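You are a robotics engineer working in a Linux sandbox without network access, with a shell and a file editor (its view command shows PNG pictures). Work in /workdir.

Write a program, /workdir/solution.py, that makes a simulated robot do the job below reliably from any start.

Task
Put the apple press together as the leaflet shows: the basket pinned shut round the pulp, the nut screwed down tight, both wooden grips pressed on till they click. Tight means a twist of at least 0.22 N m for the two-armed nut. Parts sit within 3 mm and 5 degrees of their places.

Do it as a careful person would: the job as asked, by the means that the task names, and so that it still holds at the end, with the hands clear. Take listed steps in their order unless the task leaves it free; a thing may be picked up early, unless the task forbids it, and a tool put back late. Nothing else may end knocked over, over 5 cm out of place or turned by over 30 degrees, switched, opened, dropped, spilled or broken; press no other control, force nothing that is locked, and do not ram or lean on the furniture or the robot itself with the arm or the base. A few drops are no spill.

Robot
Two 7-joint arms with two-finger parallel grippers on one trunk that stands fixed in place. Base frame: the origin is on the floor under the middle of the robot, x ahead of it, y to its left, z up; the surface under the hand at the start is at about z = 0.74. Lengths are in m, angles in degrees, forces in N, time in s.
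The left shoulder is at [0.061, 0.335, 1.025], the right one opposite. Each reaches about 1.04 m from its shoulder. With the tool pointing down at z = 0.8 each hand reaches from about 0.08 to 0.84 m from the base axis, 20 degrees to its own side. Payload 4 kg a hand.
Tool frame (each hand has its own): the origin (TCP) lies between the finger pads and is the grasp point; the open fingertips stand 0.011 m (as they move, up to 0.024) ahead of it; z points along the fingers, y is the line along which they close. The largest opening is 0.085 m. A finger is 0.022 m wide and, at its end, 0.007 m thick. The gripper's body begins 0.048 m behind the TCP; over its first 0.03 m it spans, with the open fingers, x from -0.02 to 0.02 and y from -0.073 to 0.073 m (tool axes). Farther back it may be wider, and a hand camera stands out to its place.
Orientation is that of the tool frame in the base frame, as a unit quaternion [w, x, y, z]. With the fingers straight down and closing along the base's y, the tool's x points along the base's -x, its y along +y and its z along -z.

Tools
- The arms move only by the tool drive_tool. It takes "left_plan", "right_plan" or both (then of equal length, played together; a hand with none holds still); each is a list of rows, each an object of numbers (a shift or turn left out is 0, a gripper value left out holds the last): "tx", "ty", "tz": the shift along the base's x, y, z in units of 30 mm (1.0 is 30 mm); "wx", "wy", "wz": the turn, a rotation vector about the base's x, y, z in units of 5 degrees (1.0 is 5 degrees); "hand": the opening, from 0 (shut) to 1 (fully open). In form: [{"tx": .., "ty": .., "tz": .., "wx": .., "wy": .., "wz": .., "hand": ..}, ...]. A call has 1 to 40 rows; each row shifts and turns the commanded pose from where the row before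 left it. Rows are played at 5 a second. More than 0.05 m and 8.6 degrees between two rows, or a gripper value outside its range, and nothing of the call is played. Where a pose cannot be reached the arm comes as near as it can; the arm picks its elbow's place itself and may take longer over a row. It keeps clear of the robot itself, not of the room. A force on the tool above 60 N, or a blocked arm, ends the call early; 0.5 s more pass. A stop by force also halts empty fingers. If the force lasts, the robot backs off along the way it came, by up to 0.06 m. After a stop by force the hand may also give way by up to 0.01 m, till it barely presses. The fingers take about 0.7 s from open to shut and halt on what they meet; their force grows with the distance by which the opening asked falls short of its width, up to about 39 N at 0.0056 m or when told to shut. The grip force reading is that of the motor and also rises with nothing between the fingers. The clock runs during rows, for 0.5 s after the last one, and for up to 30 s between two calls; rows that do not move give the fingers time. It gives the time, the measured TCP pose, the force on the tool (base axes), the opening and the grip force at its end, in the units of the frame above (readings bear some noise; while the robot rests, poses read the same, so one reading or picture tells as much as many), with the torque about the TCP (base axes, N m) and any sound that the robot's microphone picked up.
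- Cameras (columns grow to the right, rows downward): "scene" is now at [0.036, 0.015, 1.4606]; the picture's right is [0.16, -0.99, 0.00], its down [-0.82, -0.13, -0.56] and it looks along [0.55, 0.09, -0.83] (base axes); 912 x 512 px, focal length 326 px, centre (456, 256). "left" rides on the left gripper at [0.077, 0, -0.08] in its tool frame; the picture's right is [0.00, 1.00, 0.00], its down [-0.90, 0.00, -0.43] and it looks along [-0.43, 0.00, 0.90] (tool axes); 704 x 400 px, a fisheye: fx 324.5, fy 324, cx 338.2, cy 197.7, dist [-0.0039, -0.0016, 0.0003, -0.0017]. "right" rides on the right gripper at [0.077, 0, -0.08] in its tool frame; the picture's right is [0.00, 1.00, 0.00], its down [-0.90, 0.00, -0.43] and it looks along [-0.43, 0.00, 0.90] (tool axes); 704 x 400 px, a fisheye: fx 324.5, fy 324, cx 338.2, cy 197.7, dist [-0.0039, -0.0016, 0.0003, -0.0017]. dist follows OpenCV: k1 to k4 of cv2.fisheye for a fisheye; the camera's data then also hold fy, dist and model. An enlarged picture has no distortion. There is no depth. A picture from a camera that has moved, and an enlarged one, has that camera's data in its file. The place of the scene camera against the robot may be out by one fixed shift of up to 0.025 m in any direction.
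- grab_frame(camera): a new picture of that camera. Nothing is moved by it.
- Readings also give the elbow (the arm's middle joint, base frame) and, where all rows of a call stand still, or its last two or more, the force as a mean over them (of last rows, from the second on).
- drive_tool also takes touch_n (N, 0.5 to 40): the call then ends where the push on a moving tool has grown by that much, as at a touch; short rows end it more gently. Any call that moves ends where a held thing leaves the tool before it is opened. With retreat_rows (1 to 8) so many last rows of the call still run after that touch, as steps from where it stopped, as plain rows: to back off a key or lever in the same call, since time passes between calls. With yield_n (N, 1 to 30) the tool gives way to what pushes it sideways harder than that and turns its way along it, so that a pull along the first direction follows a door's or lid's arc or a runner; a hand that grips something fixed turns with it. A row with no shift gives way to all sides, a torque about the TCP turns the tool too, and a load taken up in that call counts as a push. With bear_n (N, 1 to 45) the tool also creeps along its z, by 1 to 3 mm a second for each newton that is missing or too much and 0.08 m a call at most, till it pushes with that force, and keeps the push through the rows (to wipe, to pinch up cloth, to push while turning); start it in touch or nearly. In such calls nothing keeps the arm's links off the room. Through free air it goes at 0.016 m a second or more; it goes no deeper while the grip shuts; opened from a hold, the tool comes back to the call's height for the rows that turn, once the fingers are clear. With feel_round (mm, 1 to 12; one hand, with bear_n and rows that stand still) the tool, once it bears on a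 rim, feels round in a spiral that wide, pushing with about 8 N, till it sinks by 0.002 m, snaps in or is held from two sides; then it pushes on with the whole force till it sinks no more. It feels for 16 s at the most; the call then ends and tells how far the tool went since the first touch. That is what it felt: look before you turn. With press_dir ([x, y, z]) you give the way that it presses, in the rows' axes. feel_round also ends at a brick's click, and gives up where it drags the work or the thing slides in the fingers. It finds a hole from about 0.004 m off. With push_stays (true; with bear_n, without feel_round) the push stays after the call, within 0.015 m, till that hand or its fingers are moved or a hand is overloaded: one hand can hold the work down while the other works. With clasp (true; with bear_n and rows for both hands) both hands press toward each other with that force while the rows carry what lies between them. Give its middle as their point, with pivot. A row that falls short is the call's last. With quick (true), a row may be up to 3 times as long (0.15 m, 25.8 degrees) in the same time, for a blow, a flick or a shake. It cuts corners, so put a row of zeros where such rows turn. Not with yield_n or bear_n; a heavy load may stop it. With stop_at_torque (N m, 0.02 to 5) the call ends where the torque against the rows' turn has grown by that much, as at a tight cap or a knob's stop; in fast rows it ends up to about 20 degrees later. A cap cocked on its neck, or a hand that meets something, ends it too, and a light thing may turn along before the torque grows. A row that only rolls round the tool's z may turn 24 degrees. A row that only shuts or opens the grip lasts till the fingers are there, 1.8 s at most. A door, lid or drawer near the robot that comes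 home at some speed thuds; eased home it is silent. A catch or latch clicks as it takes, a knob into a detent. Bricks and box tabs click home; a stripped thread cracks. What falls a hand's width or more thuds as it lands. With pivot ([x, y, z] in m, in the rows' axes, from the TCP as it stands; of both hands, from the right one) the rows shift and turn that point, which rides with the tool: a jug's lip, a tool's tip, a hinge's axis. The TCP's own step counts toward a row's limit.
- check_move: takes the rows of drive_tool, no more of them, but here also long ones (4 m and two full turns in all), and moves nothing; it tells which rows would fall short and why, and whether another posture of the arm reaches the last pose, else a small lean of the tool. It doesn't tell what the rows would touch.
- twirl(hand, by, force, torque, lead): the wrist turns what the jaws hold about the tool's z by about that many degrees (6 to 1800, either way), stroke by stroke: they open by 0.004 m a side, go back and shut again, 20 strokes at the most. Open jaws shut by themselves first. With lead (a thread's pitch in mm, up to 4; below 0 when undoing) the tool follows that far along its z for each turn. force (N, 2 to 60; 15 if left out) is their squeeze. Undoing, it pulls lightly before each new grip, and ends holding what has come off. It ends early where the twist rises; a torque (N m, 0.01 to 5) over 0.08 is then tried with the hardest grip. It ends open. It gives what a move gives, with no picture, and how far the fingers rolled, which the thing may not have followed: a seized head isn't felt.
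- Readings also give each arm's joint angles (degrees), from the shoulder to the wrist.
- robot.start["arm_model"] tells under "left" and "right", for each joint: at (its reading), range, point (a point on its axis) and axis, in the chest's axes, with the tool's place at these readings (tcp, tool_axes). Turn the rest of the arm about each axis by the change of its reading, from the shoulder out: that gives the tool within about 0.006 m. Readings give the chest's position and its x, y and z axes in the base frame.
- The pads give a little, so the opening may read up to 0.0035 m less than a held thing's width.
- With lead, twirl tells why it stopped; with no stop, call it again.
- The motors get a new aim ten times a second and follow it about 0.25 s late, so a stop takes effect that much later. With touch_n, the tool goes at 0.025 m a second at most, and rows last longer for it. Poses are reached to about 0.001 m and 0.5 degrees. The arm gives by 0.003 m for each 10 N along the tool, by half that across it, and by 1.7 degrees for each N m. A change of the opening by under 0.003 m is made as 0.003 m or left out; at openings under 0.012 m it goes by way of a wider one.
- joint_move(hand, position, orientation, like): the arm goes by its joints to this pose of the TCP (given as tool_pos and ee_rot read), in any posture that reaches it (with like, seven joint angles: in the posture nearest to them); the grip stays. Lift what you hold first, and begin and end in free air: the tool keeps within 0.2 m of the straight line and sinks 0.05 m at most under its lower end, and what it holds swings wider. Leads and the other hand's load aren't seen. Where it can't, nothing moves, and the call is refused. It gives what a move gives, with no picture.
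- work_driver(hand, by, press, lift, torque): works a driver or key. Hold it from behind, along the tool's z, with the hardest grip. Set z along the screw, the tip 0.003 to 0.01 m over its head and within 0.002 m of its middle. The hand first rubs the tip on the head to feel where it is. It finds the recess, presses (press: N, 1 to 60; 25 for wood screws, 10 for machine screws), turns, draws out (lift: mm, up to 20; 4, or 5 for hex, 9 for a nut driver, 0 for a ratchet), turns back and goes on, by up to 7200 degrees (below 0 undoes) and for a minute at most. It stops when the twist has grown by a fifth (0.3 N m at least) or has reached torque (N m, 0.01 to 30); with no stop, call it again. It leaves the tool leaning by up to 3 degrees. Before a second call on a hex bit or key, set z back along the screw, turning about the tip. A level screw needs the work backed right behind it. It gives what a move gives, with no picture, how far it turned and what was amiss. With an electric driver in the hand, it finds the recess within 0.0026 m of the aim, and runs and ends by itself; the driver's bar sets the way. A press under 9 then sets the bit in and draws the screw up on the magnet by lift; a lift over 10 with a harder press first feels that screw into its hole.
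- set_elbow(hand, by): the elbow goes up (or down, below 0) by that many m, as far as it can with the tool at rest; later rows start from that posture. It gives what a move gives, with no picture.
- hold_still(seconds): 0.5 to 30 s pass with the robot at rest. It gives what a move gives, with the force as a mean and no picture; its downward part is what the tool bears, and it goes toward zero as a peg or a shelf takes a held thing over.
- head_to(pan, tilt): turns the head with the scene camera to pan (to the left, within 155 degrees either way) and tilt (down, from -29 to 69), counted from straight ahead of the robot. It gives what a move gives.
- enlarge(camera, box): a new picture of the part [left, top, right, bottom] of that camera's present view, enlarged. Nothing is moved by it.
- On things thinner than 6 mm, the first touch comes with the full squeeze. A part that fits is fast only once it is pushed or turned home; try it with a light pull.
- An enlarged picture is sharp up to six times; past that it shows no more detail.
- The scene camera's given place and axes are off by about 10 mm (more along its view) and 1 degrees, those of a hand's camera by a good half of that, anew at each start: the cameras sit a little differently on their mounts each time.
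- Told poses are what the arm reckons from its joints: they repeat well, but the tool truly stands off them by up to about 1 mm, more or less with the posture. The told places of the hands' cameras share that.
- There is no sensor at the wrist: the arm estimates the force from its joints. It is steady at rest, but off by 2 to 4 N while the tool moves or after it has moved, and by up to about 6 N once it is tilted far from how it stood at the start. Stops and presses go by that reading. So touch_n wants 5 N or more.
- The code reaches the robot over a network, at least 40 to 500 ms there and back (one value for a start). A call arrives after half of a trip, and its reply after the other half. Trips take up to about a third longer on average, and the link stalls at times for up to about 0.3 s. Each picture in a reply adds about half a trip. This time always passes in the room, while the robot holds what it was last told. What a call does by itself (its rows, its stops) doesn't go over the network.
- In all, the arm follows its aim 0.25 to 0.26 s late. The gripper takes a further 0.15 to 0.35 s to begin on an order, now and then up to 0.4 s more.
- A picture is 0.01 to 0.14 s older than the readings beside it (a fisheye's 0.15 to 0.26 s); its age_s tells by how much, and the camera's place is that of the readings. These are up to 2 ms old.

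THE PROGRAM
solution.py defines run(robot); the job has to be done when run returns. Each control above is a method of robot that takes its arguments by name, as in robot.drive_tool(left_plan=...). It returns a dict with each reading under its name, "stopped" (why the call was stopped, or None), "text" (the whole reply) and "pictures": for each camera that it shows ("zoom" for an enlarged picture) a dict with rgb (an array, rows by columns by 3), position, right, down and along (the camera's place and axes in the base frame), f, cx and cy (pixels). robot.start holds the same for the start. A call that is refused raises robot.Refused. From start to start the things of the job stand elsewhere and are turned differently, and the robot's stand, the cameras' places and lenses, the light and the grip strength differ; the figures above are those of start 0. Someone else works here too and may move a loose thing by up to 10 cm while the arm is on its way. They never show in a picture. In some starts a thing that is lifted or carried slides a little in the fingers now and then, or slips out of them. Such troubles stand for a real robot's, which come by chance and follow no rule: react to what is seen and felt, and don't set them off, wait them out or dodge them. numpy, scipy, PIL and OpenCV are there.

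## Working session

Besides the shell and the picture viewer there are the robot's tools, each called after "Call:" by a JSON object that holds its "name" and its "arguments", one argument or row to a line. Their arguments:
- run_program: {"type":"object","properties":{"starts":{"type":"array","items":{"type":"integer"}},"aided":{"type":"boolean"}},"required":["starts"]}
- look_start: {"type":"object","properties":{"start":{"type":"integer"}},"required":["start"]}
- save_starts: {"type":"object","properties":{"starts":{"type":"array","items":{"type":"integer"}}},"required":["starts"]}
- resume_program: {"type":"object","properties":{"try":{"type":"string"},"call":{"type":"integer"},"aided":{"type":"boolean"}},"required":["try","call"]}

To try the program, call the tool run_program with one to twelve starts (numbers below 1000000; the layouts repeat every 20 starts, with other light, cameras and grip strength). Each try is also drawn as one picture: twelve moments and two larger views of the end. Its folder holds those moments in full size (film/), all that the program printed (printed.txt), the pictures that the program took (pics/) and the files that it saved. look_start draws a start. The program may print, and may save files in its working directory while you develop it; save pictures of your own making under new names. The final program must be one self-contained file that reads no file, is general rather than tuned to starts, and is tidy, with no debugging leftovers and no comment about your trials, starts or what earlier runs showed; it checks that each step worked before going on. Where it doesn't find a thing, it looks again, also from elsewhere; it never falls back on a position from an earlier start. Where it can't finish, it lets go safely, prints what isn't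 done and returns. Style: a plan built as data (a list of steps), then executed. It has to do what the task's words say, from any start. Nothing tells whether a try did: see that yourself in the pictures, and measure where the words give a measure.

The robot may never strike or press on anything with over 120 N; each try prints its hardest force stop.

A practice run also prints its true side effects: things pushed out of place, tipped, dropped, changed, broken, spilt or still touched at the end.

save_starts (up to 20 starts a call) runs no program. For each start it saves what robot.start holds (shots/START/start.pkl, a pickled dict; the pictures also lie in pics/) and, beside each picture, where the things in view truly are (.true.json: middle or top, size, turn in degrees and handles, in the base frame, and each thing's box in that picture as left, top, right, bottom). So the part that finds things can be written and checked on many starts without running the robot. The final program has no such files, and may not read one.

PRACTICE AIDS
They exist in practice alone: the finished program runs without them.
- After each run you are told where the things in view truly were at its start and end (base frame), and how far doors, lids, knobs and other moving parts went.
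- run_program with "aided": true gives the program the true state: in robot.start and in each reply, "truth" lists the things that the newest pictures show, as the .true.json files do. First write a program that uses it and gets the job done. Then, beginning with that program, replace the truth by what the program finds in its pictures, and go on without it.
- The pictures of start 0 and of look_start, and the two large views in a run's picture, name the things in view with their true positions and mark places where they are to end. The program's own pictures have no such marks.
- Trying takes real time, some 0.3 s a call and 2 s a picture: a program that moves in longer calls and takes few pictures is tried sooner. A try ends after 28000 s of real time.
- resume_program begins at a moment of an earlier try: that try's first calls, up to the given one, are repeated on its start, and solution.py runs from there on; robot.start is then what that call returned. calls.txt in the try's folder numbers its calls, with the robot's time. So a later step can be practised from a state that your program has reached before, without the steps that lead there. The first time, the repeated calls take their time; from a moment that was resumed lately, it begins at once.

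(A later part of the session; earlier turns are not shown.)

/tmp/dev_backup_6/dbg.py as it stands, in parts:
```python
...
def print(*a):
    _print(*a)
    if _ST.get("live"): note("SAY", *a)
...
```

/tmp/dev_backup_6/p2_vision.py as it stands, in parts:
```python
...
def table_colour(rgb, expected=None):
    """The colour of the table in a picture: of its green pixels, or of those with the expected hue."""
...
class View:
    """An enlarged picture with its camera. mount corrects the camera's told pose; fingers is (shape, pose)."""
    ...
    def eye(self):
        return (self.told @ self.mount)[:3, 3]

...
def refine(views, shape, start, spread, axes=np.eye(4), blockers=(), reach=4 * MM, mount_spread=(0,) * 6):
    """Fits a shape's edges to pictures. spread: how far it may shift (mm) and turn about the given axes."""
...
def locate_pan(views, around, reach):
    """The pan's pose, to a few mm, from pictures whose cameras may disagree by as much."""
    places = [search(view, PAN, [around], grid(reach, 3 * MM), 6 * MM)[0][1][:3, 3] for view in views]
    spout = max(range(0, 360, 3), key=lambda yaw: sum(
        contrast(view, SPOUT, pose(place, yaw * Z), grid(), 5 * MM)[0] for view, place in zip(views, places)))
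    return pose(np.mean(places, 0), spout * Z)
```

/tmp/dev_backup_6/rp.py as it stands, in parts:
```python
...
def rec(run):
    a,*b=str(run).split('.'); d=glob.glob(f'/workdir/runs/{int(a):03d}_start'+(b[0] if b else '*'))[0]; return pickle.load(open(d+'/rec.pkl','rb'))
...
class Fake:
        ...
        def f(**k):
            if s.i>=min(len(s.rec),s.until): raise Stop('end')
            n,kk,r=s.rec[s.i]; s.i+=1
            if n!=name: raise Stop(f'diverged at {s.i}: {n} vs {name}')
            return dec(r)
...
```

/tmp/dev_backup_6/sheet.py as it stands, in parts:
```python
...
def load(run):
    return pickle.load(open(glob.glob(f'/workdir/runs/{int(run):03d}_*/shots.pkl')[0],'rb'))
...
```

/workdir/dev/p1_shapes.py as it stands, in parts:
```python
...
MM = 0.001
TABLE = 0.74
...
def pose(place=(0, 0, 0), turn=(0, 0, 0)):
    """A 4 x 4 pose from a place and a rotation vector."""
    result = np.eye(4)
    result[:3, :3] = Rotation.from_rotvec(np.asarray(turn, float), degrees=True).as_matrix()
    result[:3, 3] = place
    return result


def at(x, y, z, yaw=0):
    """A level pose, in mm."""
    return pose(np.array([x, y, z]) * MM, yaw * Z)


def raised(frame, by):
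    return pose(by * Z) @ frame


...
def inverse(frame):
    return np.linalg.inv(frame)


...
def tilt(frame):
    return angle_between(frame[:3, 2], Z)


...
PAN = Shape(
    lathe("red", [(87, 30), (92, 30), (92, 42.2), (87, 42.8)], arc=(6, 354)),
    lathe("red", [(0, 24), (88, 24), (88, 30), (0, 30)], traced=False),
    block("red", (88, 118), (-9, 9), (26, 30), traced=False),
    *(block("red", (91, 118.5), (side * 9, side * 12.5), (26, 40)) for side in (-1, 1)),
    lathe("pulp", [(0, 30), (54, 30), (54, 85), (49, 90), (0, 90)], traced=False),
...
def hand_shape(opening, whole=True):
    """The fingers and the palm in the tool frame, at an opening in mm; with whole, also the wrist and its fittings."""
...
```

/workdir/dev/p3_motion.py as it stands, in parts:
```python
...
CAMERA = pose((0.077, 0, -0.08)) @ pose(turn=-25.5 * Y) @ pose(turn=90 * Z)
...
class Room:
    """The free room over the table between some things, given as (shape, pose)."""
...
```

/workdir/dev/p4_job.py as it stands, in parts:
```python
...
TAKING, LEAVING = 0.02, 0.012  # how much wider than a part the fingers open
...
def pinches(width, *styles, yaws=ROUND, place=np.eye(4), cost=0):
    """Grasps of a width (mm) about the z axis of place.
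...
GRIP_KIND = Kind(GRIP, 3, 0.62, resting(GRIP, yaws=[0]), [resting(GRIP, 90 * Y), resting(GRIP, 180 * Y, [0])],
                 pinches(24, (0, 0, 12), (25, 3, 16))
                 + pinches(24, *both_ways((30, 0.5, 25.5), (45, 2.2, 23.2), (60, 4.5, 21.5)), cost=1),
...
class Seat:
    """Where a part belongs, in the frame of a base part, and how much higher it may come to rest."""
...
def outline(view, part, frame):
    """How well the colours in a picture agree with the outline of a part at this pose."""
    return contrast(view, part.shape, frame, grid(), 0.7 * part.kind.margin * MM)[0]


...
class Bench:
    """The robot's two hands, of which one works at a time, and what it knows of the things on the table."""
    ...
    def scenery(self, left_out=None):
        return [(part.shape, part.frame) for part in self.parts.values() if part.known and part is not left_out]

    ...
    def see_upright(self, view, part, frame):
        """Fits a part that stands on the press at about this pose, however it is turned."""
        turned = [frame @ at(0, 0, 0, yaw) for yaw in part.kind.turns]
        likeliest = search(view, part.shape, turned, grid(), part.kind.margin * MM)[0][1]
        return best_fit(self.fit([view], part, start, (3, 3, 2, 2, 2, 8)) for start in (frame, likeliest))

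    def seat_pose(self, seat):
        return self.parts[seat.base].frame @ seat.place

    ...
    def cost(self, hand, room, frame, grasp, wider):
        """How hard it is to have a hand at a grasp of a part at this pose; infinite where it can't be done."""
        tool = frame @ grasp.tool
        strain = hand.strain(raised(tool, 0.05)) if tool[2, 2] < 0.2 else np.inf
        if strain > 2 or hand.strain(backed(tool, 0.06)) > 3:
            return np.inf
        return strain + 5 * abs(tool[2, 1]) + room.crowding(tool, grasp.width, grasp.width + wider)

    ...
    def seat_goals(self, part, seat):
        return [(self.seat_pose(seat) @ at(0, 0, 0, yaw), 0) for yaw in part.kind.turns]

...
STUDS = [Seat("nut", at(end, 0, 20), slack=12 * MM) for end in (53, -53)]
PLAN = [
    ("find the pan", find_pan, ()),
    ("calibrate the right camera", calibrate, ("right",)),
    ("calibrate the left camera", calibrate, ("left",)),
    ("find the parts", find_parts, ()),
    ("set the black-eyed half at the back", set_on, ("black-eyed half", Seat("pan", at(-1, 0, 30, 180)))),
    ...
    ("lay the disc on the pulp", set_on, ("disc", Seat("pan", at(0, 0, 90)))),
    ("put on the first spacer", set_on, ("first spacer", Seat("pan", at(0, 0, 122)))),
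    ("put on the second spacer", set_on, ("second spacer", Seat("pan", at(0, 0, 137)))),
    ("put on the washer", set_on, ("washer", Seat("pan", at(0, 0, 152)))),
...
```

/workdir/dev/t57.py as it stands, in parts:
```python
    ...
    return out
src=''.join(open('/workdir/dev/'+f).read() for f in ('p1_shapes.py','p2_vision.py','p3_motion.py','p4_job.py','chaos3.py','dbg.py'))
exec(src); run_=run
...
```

```bash
cd /workdir/runs; for r in 027_start68 017_start1; do awk '/> plan .* grip .*pitch 25/{c++; if(c==1) p=1} p{print} /> sits .* grip/{if(p) exit}' $r/log.txt | grep -v "evidence" | cut -c1-190 | sed 's/  */ /g' | head -48; echo; done
```

```text
 797.9 > plan first grip ('right', 'pitch 25', 'wrist -58', 'strain 0.08') cpu 0.6
 803.8 #341 drive l [ 419.5 600.2 1120.3] yaw -150.3 lean 0.2 F [1.2, 1.4, 0.4] w 0.0853 j7 -1.7 
 805.2 #342 drive r [ 459.9 -479.8 1120.1] yaw 160.2 lean 0.2 F [0.3, 1.5, -0.2] w 0.0443 j7 -4.9 
 809.2 TRUTH cassia jar [ 883. -435. 795.] tilt 0 yaw -102.0 foot 0.74
 809.2 #343 drive r [ 521.9 -186.1 840.4] yaw 136.6 lean 24.9 F [0.4, -1.3, -0.3] w 0.0443 j7 -114.4 
 809.2 fit #344 GRIP q 0.99 [ 548.6 -211.3 739.5] yaw 2.1 tilt 0.0 d [ 0.1 0.2 -0.4] | true-err [ 0.6 -1.3 -0.5] yaw 74.1 truetilt 0
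 810.9 #345 drive r [ 527.8 -191.7 822.4] yaw 137.1 lean 24.8 F [-0.7, 0.2, -0.6] w 0.0443 j7 -115.7 
 814.2 #346 drive r [ 543.9 -206.2 777.7] yaw 137.3 lean 25.2 F [0.3, 0.0, -0.2] w 0.0443 j7 -120.1 {'touch_n': 6} 
 816.1 #347 drive r [ 543.9 -206.1 777.9] yaw 137.3 lean 25.2 F [0.1, 0.1, -0.2] w 0.0231 j7 -120.1 
 816.1 fit #348 GRIP q 0.88 [ 548.2 -210.7 738.5] yaw 2.2 tilt 0.2 d [-0.4 0.5 -1. ] | true-err [ 1.2 -0.7 -1.5] yaw 74.2 truetilt 0
 816.1 > see_load True [-4.23 4.79 39.42] cpu 0.3
 818.4 #349 drive r [ 543.7 -206.5 792.8] yaw 137.2 lean 25.2 F [0.4, -0.5, -0.9] w 0.0231 j7 -117.8 
 826.4 #350 drive r [ 517.3 156.9 1001.2] yaw -130.7 lean 25.6 F [0.6, -0.4, 0.1] w 0.0231 j7 -24.6 
 826.4 fit #351 PAN q 0.87 [485.8 122.5 740. ] yaw 178.9 tilt 0.0 d [-1.2 0.5 0. ] | true-err [ 0.8 0.1 -0. ] yaw 5.9 truetilt 0
 826.4 fit #351 NUT q 0.81 [485.2 122.1 899.1] yaw 49.4 tilt 0.0 d [-0.6 -0.4 -0.9] | true-err [-0.8 -0.9 -0.9] yaw -179.6 truetilt 0
 826.4 fit #352 GRIP q 0.90 [521.4 160.1 961.8] yaw 94.3 tilt 0.1 d [-0.5 -1.5 -0.1] | true-err [ 0.4 -0.9 -1.2] yaw 74.3 truetilt 0
 826.4 > see_load True [-2.89 4.22 39.46] cpu 0.3
 828.7 #353 drive r [ 515.6 159.1 1000.6] yaw -130.7 lean 25.1 F [0.9, 0.2, -0.2] w 0.0231 j7 -24.5 
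 831.7 #354 drive r [516.1 158.9 974.5] yaw -130.7 lean 25.4 F [1.2, -0.7, -0.1] w 0.0231 j7 -26.4 {'touch_n': 6} ["stopped in row 12 (right hand): the force on the tool changed by as mu
 831.7 fit #355 GRIP q 0.89 [520.5 162.2 935.6] yaw 94.3 tilt 0.1 d [0.4 0.2 0.6] | true-err [ 0.5 -0.8 -1.4] yaw 74.3 truetilt 0
 831.7 > see_load True [-3.04 4.6 38.87] cpu 0.3
 833.3 #356 drive r [515.8 159.4 982.6] yaw -130.7 lean 25.6 F [0.4, 0.9, 0.1] w 0.0231 j7 -25.8 
 833.3 fit #357 PAN q 0.85 [486.1 122.5 740. ] yaw 178.9 tilt 0.0 d [0.3 0. 0. ] | true-err [ 1. 0.1 -0. ] yaw 5.9 truetilt 0
 833.3 fit #357 NUT q 0.84 [485.2 122.1 899.4] yaw 49.8 tilt 0.0 d [-0.2 -0. 0.3] | true-err [-0.8 -0.9 -0.6] yaw -179.2 truetilt 0
 833.3 fit #358 GRIP q 0.91 [520.3 162.6 943.8] yaw 94.4 tilt 0.2 d [ 0. -0.2 0. ] | true-err [ 0.3 -0.4 -1.2] yaw 74.4 truetilt 0
 833.3 > see_load True [-2.88 4.6 38.81] cpu 0.3
 835.6 #359 drive r [515.1 159.1 982.9] yaw -130.2 lean 25.5 F [0.7, 0.2, 0.6] w 0.0231 j7 -25.3 
 837.5 #360 drive r [515.6 158.8 974.3] yaw -130.2 lean 25.5 F [0.7, -0.1, -0.4] w 0.0231 j7 -25.7 {'touch_n': 7} ["stopped in row 6 (right hand): the force on the tool changed by as muc
 837.5 fit #361 GRIP q 0.88 [519.9 161.9 935.4] yaw 95.0 tilt 0.2 d [-0.2 -0.1 -0.1] | true-err [ 0.9 -1.1 -1.6] yaw 74.0 truetilt 0
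 837.5 > see_load True [-2.86 4.41 38.92] cpu 0.3
 839.2 #362 drive r [514.9 159.6 982.8] yaw -130.2 lean 25.5 F [1.7, 0.4, -1.2] w 0.0231 j7 -25.1 
 839.2 fit #363 PAN q 0.85 [486.3 122.4 740. ] yaw 178.9 tilt 0.0 d [ 0.2 -0.1 0. ] | true-err [ 1.3 0. -0. ] yaw 5.9 truetilt 0
 839.2 fit #363 NUT q 0.85 [485.4 122.1 899.3] yaw 49.9 tilt 0.0 d [-0.1 -0. -0. ] | true-err [-0.6 -0.9 -0.7] yaw -179.1 truetilt 0
 839.2 fit #364 GRIP q 0.89 [519.3 162.6 943.9] yaw 95.0 tilt 0.2 d [ 0.1 -0.1 -0. ] | true-err [ 1.3 -0.4 -1.1] yaw 74.0 truetilt 0
 839.2 > see_load True [-2.71 4.51 38.95] cpu 0.3
 841.4 #365 drive r [516.2 159.6 982.8] yaw -130.4 lean 25.4 F [0.6, -0.3, -0.1] w 0.0231 j7 -24.6 
 843.2 #366 drive r [516.2 160.4 976.2] yaw -130.4 lean 25.6 F [1.3, 0.1, -0.2] w 0.0231 j7 -25.2 {'touch_n': 8} ["stopped in row 6 (right hand): the force on the tool changed by as much
 843.2 fit #367 GRIP q 0.86 [520.2 163.6 937.1] yaw 95.1 tilt 0.4 d [-0.1 -0.2 -0.2] | true-err [ 1.2 -0.4 -0.9] yaw 74.1 truetilt 0
 843.2 > see_load True [-2.72 4.51 39.11] cpu 0.2
 844.8 #368 drive r [516.3 160.6 984.5] yaw -130.3 lean 25.3 F [1.5, 0.1, -1.5] w 0.0231 j7 -24.5 
 844.8 fit #369 PAN q 0.87 [486.2 122.5 740. ] yaw 178.9 tilt 0.0 d [-0.1 0.1 0. ] | true-err [ 1.2 0.1 -0. ] yaw 5.9 truetilt 0
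 844.8 fit #369 NUT q 0.84 [485.5 122.3 899.5] yaw 49.9 tilt 0.0 d [0.1 0.1 0.1] | true-err [-0.5 -0.7 -0.5] yaw -179.1 truetilt 0
 844.8 fit #370 GRIP q 0.89 [520.3 163.6 945.4] yaw 95.2 tilt 0.4 d [-0.1 0.1 0.1] | true-err [ 0.3 -0.4 -1.6] yaw 74.2 truetilt 0
 844.8 > see_load True [-2.85 4.38 39.04] cpu 0.3
 847.1 #371 drive r [514.6 158.7 984.3] yaw -130.7 lean 25.8 F [0.3, -0.5, -0.4] w 0.0231 j7 -25.4 
 850.1 #372 drive r [515.6 158.3 959.3] yaw -130.2 lean 26.2 F [1.2, -0.7, 6.0] w 0.0231 j7 -26.7 {'touch_n': 9} 
 850.1 fit #373 GRIP q 0.78 [520.4 162.6 920.8] yaw 95.3 tilt 1.7 d [0.5 0.8 0.5] | true-err [ 1.4 0.6 -0.2] yaw 74.3 truetilt 1
 850.1 fit #373 GRIP q 0.81 [521.1 162.1 920.9] yaw 95.5 tilt 2.1 d [ 1.2 0.4 -3.4] | true-err [ 2.1 0.1 -0.1] yaw 74.5 truetilt 1

 812.8 > plan first grip ('right', 'pitch 25', 'wrist 65', 'strain 0.11') cpu 0.3
 815.2 #389 drive r [ 401.6 96.4 1008.3] yaw 169.7 lean 20.0 F [-0.5, 0.2, 1.1] w 0.0439 j7 -22.6 
 820.2 #390 drive r [ 466.7 -289.3 840.9] yaw -104.1 lean 25.2 F [0.5, 0.4, -0.3] w 0.0439 j7 150.1 
 820.2 fit #391 GRIP q 1.00 [ 476.3 -253.6 739.6] yaw 0.3 tilt 0.0 d [ 0.4 0.1 -0.3] | true-err [ 0.3 1.4 -0.4] yaw 65.3 truetilt 0
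 820.2 > accept first grip True q 1.00 score 1.00 share 1.00 tilt 0 cpu 0.0
 821.8 #392 drive r [ 468.3 -280.8 822.4] yaw -104.6 lean 24.8 F [-1.1, 0.6, -0.7] w 0.0439 j7 151.0 
 824.8 #393 drive r [ 475. -261. 777.3] yaw -104.7 lean 25.2 F [0.0, -0.2, 0.2] w 0.0439 j7 153.9 {'touch_n': 6} 
 826.5 #394 drive r [ 475.1 -261. 777.5] yaw -104.6 lean 25.2 F [0.1, -0.4, 0.6] w 0.0227 j7 153.9 
 826.5 fit #395 GRIP q 0.92 [ 476.7 -254.4 737.8] yaw 0.1 tilt 0.0 d [ 0.3 -0.8 -1.8] | true-err [-0.3 0.6 -2.2] yaw 64.1 truetilt 0
 826.5 > see_load True [-1.55 -6.55 39.7 ] cpu 0.2
 828.5 #396 drive r [ 474.8 -261.5 792.6] yaw -104.6 lean 25.2 F [1.2, 0.3, -0.8] w 0.0227 j7 152.1 
 836.4 #397 drive r [ 488.1 110.1 1001.9] yaw -134.7 lean 25.0 F [0.2, 0.6, -0.7] w 0.0227 j7 43.7 
 836.4 fit #398 PAN q 0.82 [446.4 87.7 740. ] yaw 178.1 tilt 0.0 d [ 0.1 -0.3 0. ] | true-err [ 0.4 1.1 -0. ] yaw 0.1 truetilt 0
 836.4 fit #398 NUT q 0.86 [446.2 87. 899.3] yaw 29.6 tilt 0.0 d [-0.3 -0.7 -0.7] | true-err [ 0.2 -0. -0.7] yaw 179.6 truetilt 0
 836.4 fit #399 GRIP q 0.95 [492.4 115.1 961.9] yaw -30.0 tilt 0.2 d [-0.2 0.1 -0.3] | true-err [-0.6 1.1 -2.1] yaw 64.0 truetilt 0
 836.4 > see_load True [-1.09 -6.43 40.04] cpu 0.2
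 838.2 #400 drive r [ 488.4 108.5 1002.2] yaw -135.1 lean 24.8 F [-0.2, 0.9, -1.0] w 0.0227 j7 43.3 
 841.2 #401 drive r [488.2 108.6 975.2] yaw -135.1 lean 24.8 F [-0.6, 1.3, 1.1] w 0.0227 j7 45.8 {'touch_n': 6} ["stopped in row 12 (right hand): the force on the tool changed by as much
 841.2 fit #402 GRIP q 0.93 [492.1 113.7 935.4] yaw -30.5 tilt 0.2 d [-0.2 0.2 0.2] | true-err [-0.9 0.7 -2.6] yaw 63.5 truetilt 1
 841.2 > see_load True [-0.83 -6.47 39.82] cpu 0.2
 842.6 #403 drive r [488.5 108.7 983.2] yaw -135.1 lean 24.8 F [0.6, 0.6, 0.4] w 0.0227 j7 45.0 
 842.6 fit #404 PAN q 0.82 [446. 88.1 740. ] yaw 178.1 tilt 0.0 d [-0.4 0.4 0. ] | true-err [-0.1 1.5 -0. ] yaw 0.1 truetilt 0
 842.6 fit #404 NUT q 0.85 [445.2 87.1 899.1] yaw 29.6 tilt 0.0 d [-0.5 -0.2 -0.2] | true-err [-0.8 0.1 -0.9] yaw 179.6 truetilt 0
 842.6 fit #405 GRIP q 0.91 [492.2 113.7 943.6] yaw -30.5 tilt 0.2 d [-0.2 -0. 0.2] | true-err [-0.8 0.7 -2.4] yaw 63.5 truetilt 1
 842.6 > see_load True [-0.62 -6.39 39.57] cpu 0.2
 844.5 #406 drive r [487.4 108.4 983.5] yaw -135.2 lean 25.1 F [0.0, 0.5, 0.1] w 0.0227 j7 45.5 
 846.3 #407 drive r [487.7 108.2 974.6] yaw -135.2 lean 25.3 F [0.2, 1.1, 1.6] w 0.0227 j7 46.6 {'touch_n': 7} ["stopped in row 6 (right hand): the force on the tool changed by as much a
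 846.3 fit #408 GRIP q 0.95 [491.5 113.5 934.6] yaw -30.6 tilt 0.5 d [ 0.1 -0.3 -0.5] | true-err [-0.5 0.5 -2.4] yaw 63.4 truetilt 1
 846.3 > see_load True [-0.96 -6.41 40.04] cpu 0.2
 847.8 #409 drive r [487.5 108. 982. ] yaw -135.1 lean 24.9 F [0.6, 1.5, -0.4] w 0.0227 j7 45.5 
 847.8 fit #410 PAN q 0.84 [446.5 87.9 740. ] yaw 178.1 tilt 0.0 d [ 0.4 -0.1 0. ] | true-err [ 0.4 1.4 -0. ] yaw 0.1 truetilt 0
 847.8 fit #410 NUT q 0.86 [445.7 87. 898.9] yaw 29.6 tilt 0.0 d [ 0.1 -0. -0.2] | true-err [-0.3 -0. -1.1] yaw 179.6 truetilt 0
 847.8 fit #411 GRIP q 0.95 [491.4 113.2 941.8] yaw -30.8 tilt 0.2 d [ 0. 0.3 -0.1] | true-err [-0.6 0.2 -2.2] yaw 63.2 truetilt 1
 847.8 > see_load True [-0.81 -6.54 40.19] cpu 0.2
 849.6 #412 drive r [488.9 108.5 982.6] yaw -134.6 lean 25.0 F [0.1, 1.5, -0.4] w 0.0227 j7 46.0 
 851.3 #413 drive r [489.1 108.6 975.6] yaw -134.5 lean 25.2 F [0.8, 0.9, 0.3] w 0.0227 j7 47.0 {'touch_n': 8} ["stopped in row 6 (right hand): the force on the tool changed by as much a
 851.3 fit #414 GRIP q 0.89 [492.5 113.5 935.6] yaw -30.4 tilt 0.7 d [-0.5 -0.5 0.2] | true-err [-1.5 0.5 -2.4] yaw 62.6 truetilt 1
 851.3 > see_load True [-0.78 -6.38 39.96] cpu 0.2
 852.8 #415 drive r [488.9 108.2 983.2] yaw -134.5 lean 25.2 F [0.7, 1.2, -1.4] w 0.0227 j7 46.3 
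 852.8 fit #416 PAN q 0.84 [446.4 87.9 740. ] yaw 178.1 tilt 0.0 d [-0.1 0. 0. ] | true-err [ 0.3 1.4 -0. ] yaw 0.1 truetilt 0
 852.8 fit #416 NUT q 0.87 [445.8 87.1 899. ] yaw 29.5 tilt 0.0 d [0.1 0.1 0.1] | true-err [-0.2 0.1 -1. ] yaw 179.5 truetilt 0
 852.8 fit #417 GRIP q 0.89 [492.6 113.2 943.2] yaw -30.5 tilt 0.8 d [0.3 0.1 0. ] | true-err [-1.4 0.2 -2.8] yaw 62.5 truetilt 1
 852.8 > see_load True [-0.98 -6.61 39.94] cpu 0.2
 854.6 #418 drive r [486.9 107.8 983.8] yaw -134.3 lean 26.1 F [1.0, 2.3, -0.7] w 0.0227 j7 47.1 
 857.6 #419 drive r [486.5 108.1 958.7] yaw -134.5 lean 26.0 F [-0.5, -0.3, 7.5] w 0.0227 j7 49.4 {'touch_n': 9} 
 857.6 fit #420 GRIP q 0.94 [490.7 113.5 918.9] yaw -30.8 tilt 0.3 d [-0. 0.1 0.1] | true-err [-0.3 0.5 -2.1] yaw 62.2 truetilt 0
 857.6 > see_load True [-0.91 -6.53 39.88] cpu 0.2
 859.5 TRUTH wooden grip [491. 113. 943.] tilt 0 yaw -93.0 foot 0.922
```

```bash
cd /workdir/dev; cat > t61.py <<'E'
from rp import *
class R: pass
st,_=rec('032.71'); r=R(); r.start=st; b=Bench(r)
rng=np.random.default_rng(0); out=[]
for i in range(150):
    pan=pose((rng.uniform(.42,.56),rng.uniform(.06,.13),TABLE),rng.uniform(-205,-155)*Z)
    b.pan.frame=pan; b.pan.known=True
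    nut=b.parts['nut']; nut.frame=pan@at(0,0,160,rng.uniform(0,360)); nut.known=True
    g=b.parts['first grip']; g.frame=pose((rng.uniform(.42,.68),rng.uniform(-.33,-.16),TABLE)); g.known=True
    room=Room(b.scenery(g)); row=[]
    for grasps in (pinches(24,(0,0,12)),pinches(24,(25,3,16))):
        best=min((b.cost(h,room,g.frame,gr,TAKING)+min(b.cost(h,room,goal,gr,LEAVING) for goal,_ in b.seat_goals(g,STUDS[0])),s) for s,h in b.hands.items() for gr in grasps[::2])
        row.append(best[0])
    out.append(row)
out=np.array(out); print(np.percentile(out,[0,25,50,75,90,97,100],axis=0).T)
E
timeout 500 python t61.py
```

```text
[[0.01 0.11 0.51 1.71  nan  nan  nan]
 [0.04 0.05 0.07 0.09 0.09 0.11 0.15]]
numpy/lib/_function_base_impl.py:4671: RuntimeWarning: invalid value encountered in subtract
  diff_b_a = subtract(b, a)
```

```bash
cd /workdir/dev; sed -i 's/pinches(24,(25,3,16)))/pinches(24,(10,1,13.5)),pinches(24,(14,2,14)))/; s/range(150)/range(100)/; s/^out=np.array(out);/out=np.minimum(np.array(out),99);/' t61.py; timeout 280 python t61.py; cat ../runs/042_start164/pics/225_zoom.json; sed -n 20,66p p2_vision.py; sed -n 140,235p p2_vision.py
```

```text
[[ 0.01  0.11  0.49  1.72 99.   99.   99.  ]
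 [ 0.01  0.05  0.1   0.22  0.64  1.01  1.16]
 [ 0.02  0.05  0.08  0.15  0.31  0.45  0.52]]
{"position": [0.5318, 0.0929, 1.1109], "right": [-0.5629, -0.8266, 0.0013], "down": [-0.8227, 0.5605, 0.0952], "along": [-0.0794, 0.0525, -0.9954], "f": 706.6, "cx": 356.9, "cy": 441.3, "age_s": 0.248}def table_colour(rgb, expected=None):
    """The colour of the table in a picture: of its green pixels, or of those with the expected hue."""
    pixels = rgb[::4, ::4].reshape(-1, 3).astype(float)
    pixels = pixels[pixels.min(1) > 50]
    if expected is None:
        return np.median(pixels[pixels.argmax(1) == 1], 0)
    alike = pixels[np.ptp(np.log(pixels / expected), axis=1) < 0.06]
    return expected * np.median(alike / expected) if len(alike) > rgb.size / 500 else expected


def sample(image, pixels):
    flat = pixels.reshape(-1, pixels.shape[-2], 2).astype(np.float32)
    values = cv2.remap(image, flat, None, cv2.INTER_LINEAR, borderMode=cv2.BORDER_REPLICATE)
    return values.reshape(pixels.shape[:-1] + image.shape[2:])


class View:
    """An enlarged picture with its camera. mount corrects the camera's told pose; fingers is (shape, pose)."""

    def __init__(self, picture, mount, table, fingers):
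        self.lens, self.mount, self.fingers = picture, mount, fingers
        self.told = np.eye(4)
        self.told[:3] = np.column_stack([picture[key] for key in ("right", "down", "along", "position")])
        self.rgb = cv2.GaussianBlur((picture["rgb"] * TABLE_RGB / table + 6).astype(np.float32), (0, 0), 0.9)
        red, green, blue = np.moveaxis(self.rgb, 2, 0)
        self.features = np.log(np.stack([red / green, blue / green, (red + green + blue) / 408], 2))
        self.maps = {}

    @property
    def eye(self):
        return (self.told @ self.mount)[:3, 3]

    def project(self, points, change=np.eye(4)):
        lens, seen = self.lens, carry(inverse(self.told @ self.mount @ change), points)
        return seen[..., :2] / np.maximum(seen[..., 2:], MM) * lens["f"] + (lens["cx"], lens["cy"])

    def shows(self, points):
        pixels = self.project(points)
        return ((pixels > 3) & (pixels < np.array(self.rgb.shape[1::-1]) - 4)).all(-1)

    def likeness(self, colour):
        """How well each pixel agrees with a colour, from 0 to 1."""
        if colour not in self.maps:
            middle, spread = np.array(COLOURS[colour], np.float32)
            self.maps[colour] = 1 / (1 + ((((self.features - middle) / spread) ** 2).sum(2) / 7) ** 3)
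        return self.maps[colour]



def match_edges(view, frame, edges, reach):
    """Looks across each edge for the picture's own. Gives pixels, normals, pixels a metre and strengths."""
    points = carry(frame, edges.points)
    pixels = view.project(points)
    normals = (view.project(carry(frame, edges.points + MM * edges.outward)) - pixels) / MM
    scales = np.linalg.norm(normals, axis=1)
    normals = unit(normals)
    width = max(reach * np.median(scales), 1.5)
    steps = np.arange(-int(2 * width) - 8, int(2 * width) + 9) / 2
    line = pixels[:, None] + normals[:, None] * steps[:, None]
    rgb = sample(view.rgb, line)
    slope = np.linalg.norm(np.roll(rgb, -2, 1) - np.roll(rgb, 2, 1), axis=2)
    slope[:, :2] = slope[:, -2:] = 0
    strength = slope / (0.05 * rgb.mean(2) + 4)
    peak = (slope >= np.roll(slope, 1, 1)) & (slope >= np.roll(slope, -1, 1)) & (abs(steps) <= width)
    score = peak * strength ** 2 / (strength ** 2 + 1)
    for colour in np.unique(edges.colours):
        group = edges.colours == colour
        own = sample(view.likeness(colour) - 0.5 * view.likeness("table"), line[group])
        score[group] *= 0.6 + 0.25 * np.roll(own, 6, 1) - 0.15 * np.roll(own, -6, 1) * edges.rim[group, None]
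    rows, best = np.arange(len(points)), (score * np.exp(-(steps / width) ** 2)).argmax(1).clip(1, len(steps) - 2)
    before, at, after = (slope[rows, best + i] for i in (-1, 0, 1))
    offsets = steps[best] + np.clip((before - after) / np.minimum(before - 2 * at + after, -1e-6), -1, 1) / 4
    return pixels + normals * offsets[:, None], normals, scales, score[rows, best] * view.shows(points)


@dataclass
class Fit:
    """A pose, the share of the shape's edges that the pictures bear out, and the camera's correction."""
    frame: np.ndarray
    quality: float
    change: np.ndarray


def refine(views, shape, start, spread, axes=np.eye(4), blockers=(), reach=4 * MM, mount_spread=(0,) * 6):
    """Fits a shape's edges to pictures. spread: how far it may shift (mm) and turn about the given axes."""
    centre = axes.copy()
    centre[:3, 3] = carry(start, shape.middle)
    spreads = np.array([*spread, *mount_spread]) * np.tile([MM, MM, MM, 1, 1, 1], 2)
    free = np.eye(12)[spreads > 0] * spreads

    def unpack(values):
        v = values @ free
        return centre @ pose(v[:3], v[3:6]) @ inverse(centre) @ start, pose(v[6:9], v[9:])

    def misses(values):
        frame, change = unpack(values)
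        return np.concatenate([((view.project(carry(frame, edges.points), change) - pixels) * normals).sum(1) / scales
                               for view, edges, (pixels, normals, scales, _) in matches])

    values = np.zeros(len(free))
    for width in np.repeat(np.geomspace(reach, 0.8 * MM, 5), 2):
        frame, change = unpack(values)
        matches = []
        for view in views:
            moved = copy(view)
            moved.mount = view.mount @ change
            edges = visible_edges(moved, shape, frame, 700, [view.fingers, *blockers])
            if len(edges.points) < 8:
                return Fit(start, 0, np.eye(4))
            matches.append((view, edges, match_edges(moved, frame, edges, width)))
        scales, strengths = (np.concatenate([match[2][i] for match in matches]) for i in (2, 3))
        noise = np.maximum(width / 3, 0.6 / scales)
        slopes = np.array([misses(values + 1e-3 * step) - misses(values) for step in np.eye(len(free))]).T * 1e3
        for _ in range(3):
            miss = misses(values)
            weights = strengths / (noise ** 2 + miss ** 2) * 60 * len(views) / len(miss)
            pulls = slopes.T * weights
            values -= np.linalg.solve(pulls @ slopes + np.eye(len(free)), pulls @ miss + values)
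    agreed = np.minimum(strengths / 0.4, 1) * (abs(misses(values)) < 0.4 * MM + 0.7 / scales)
    frame, change = unpack(values)
    return Fit(frame, agreed.mean(), change)


def locate_pan(views, around, reach):
    """The pan's pose, to a few mm, from pictures whose cameras may disagree by as much."""
    places = [search(view, PAN, [around], grid(reach, 3 * MM), 6 * MM)[0][1][:3, 3] for view in views]
    spout = max(range(0, 360, 3), key=lambda yaw: sum(
        contrast(view, SPOUT, pose(place, yaw * Z), grid(), 5 * MM)[0] for view, place in zip(views, places)))
    return pose(np.mean(places, 0), spout * Z)
```

```bash
cd /workdir/dev; cat > t62.py <<'E'
from rp import *
import json
from PIL import Image
def pic(d,n):
    j=json.load(open(f'{d}/pics/{n}.json')); p={k:np.array(v) if isinstance(v,list) else v for k,v in j.items()}; p['rgb']=np.array(Image.open(f'{d}/pics/{n}.png').convert('RGB')); return p
d='/workdir/runs/042_start164'
class R: pass
r=R(); r.start={'pictures':{s:pic(d,'000_'+s) for s in ('left','right')}}
for n in ('225','231','238'):
    b=Bench(r); p=pic(d,n+'_zoom'); cam=np.eye(4); cam[:3]=np.column_stack([p[k] for k in ('right','down','along','position')])
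    v=View(p,np.eye(4),table_colour(p['rgb'],b.hands['left'].table),(hand_shape(85,False),cam@inverse(CAMERA)))
    pan=locate_pan([v],pose((.53,.094,TABLE)),.02); f=refine([v],PAN,pan,(4,4,4,0,0,2)); pan=f.frame
    b.pan.frame,b.pan.known=pan,True
    for t,a,args in PLAN[4:10]:
        q=b.parts[args[0]]; q.frame=b.seat_pose(args[1]); q.known=True
    part,seat=b.parts['second spacer'],PLAN[10][2][1]; place=b.seat_pose(seat)
    print(n,'pan',pan[:3,3]*1000,'%.2f'%f.quality)
    for lift in (0,8,16):
        fit=b.see_upright(v,part,raised(place,lift*MM)); e=inverse(place)@fit.frame
        print('  ',lift,'q %.2f'%fit.quality,e[:3,3]*1000,'tilt %.1f'%tilt(e),'outline %.2f'%outline(v,part,fit.frame))
E
timeout 300 python t62.py; grep -n "^SPACER\|^WASHER" -A1 p1_shapes.py
```

```text
225 pan [528.85  97.21 734.14] 0.76
   0 q 0.78 [-0.18 -1.24  1.51] tilt 1.0 outline 0.27
   8 q 0.80 [ 0.1  -1.39  6.12] tilt 2.2 outline 0.27
   16 q 0.65 [-0.06 -1.16  9.14] tilt 2.3 outline 0.29
231 pan [527.59  96.35 733.99] 0.75
   0 q 0.72 [ 0.11 -1.27  0.96] tilt 1.5 outline 0.31
   8 q 0.78 [ 0.56 -1.54  5.81] tilt 3.0 outline 0.29
   16 q 0.63 [ 0.28 -1.33  9.23] tilt 3.0 outline 0.32
238 pan [528.44  97.26 733.9 ] 0.74
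   0 q 0.74 [-0.11 -1.28  1.04] tilt 1.5 outline 0.30
   8 q 0.77 [ 0.16 -1.45  5.8 ] tilt 2.4 outline 0.30
   16 q 0.63 [-0.04 -1.16  9.07] tilt 2.5 outline 0.26
214:SPACER = ring("brown", 25, 15, 1)
215:WASHER = ring("steel", 19, 8, 0.4)
216-NUT = Shape(
```

```bash
cd /workdir/dev; mkdir -p /tmp/dev_backup_7; cp p?_*.py /tmp/dev_backup_7/; python - <<'E'
s=open('p4_job.py').read()
def sub(a,b):
    global s
    assert s.count(a)==1,a
    s=s.replace(a,b)
sub('pinches(24, (0, 0, 12), (25, 3, 16))','pinches(24, (0, 0, 12), (12, 3, 14))')
sub('Seat("pan", at(0, 0, 122))','Seat("pan", at(0, 0, 122), slack=6 * MM)')
sub('Seat("pan", at(0, 0, 137))','Seat("pan", at(0, 0, 137), slack=6 * MM)')
open('p4_job.py','w').write(s)
E
sed -i 's/pinches(24,(0,0,12)),pinches(24,(10,1,13.5)),pinches(24,(14,2,14)))/pinches(24,(12,3,14)),)/' t61.py; timeout 280 python t61.py
cat p1_shapes.py p2_vision.py p3_motion.py p4_job.py > ../solution.py; cp ../solution.py cand_v4.py; diff cand_v3.py cand_v4.py; awk 'length>120' ../solution.py | wc -l; md5sum ../solution.py; cd ..; python -c "import solution"
```

```text
[[0.01 0.05 0.09 0.17 0.47 0.71 0.83]]
791c791
<                  pinches(24, (0, 0, 12), (25, 3, 16))
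---
>                  pinches(24, (0, 0, 12), (12, 3, 14))
1436,1437c1436,1437
<     ("put on the first spacer", set_on, ("first spacer", Seat("pan", at(0, 0, 122)))),
<     ("put on the second spacer", set_on, ("second spacer", Seat("pan", at(0, 0, 137)))),
---
>     ("put on the first spacer", set_on, ("first spacer", Seat("pan", at(0, 0, 122), slack=6 * MM))),
>     ("put on the second spacer", set_on, ("second spacer", Seat("pan", at(0, 0, 137), slack=6 * MM))),
0
65c7fc4bfe6c923e42d32bc73eec6bc8  ../solution.py
```

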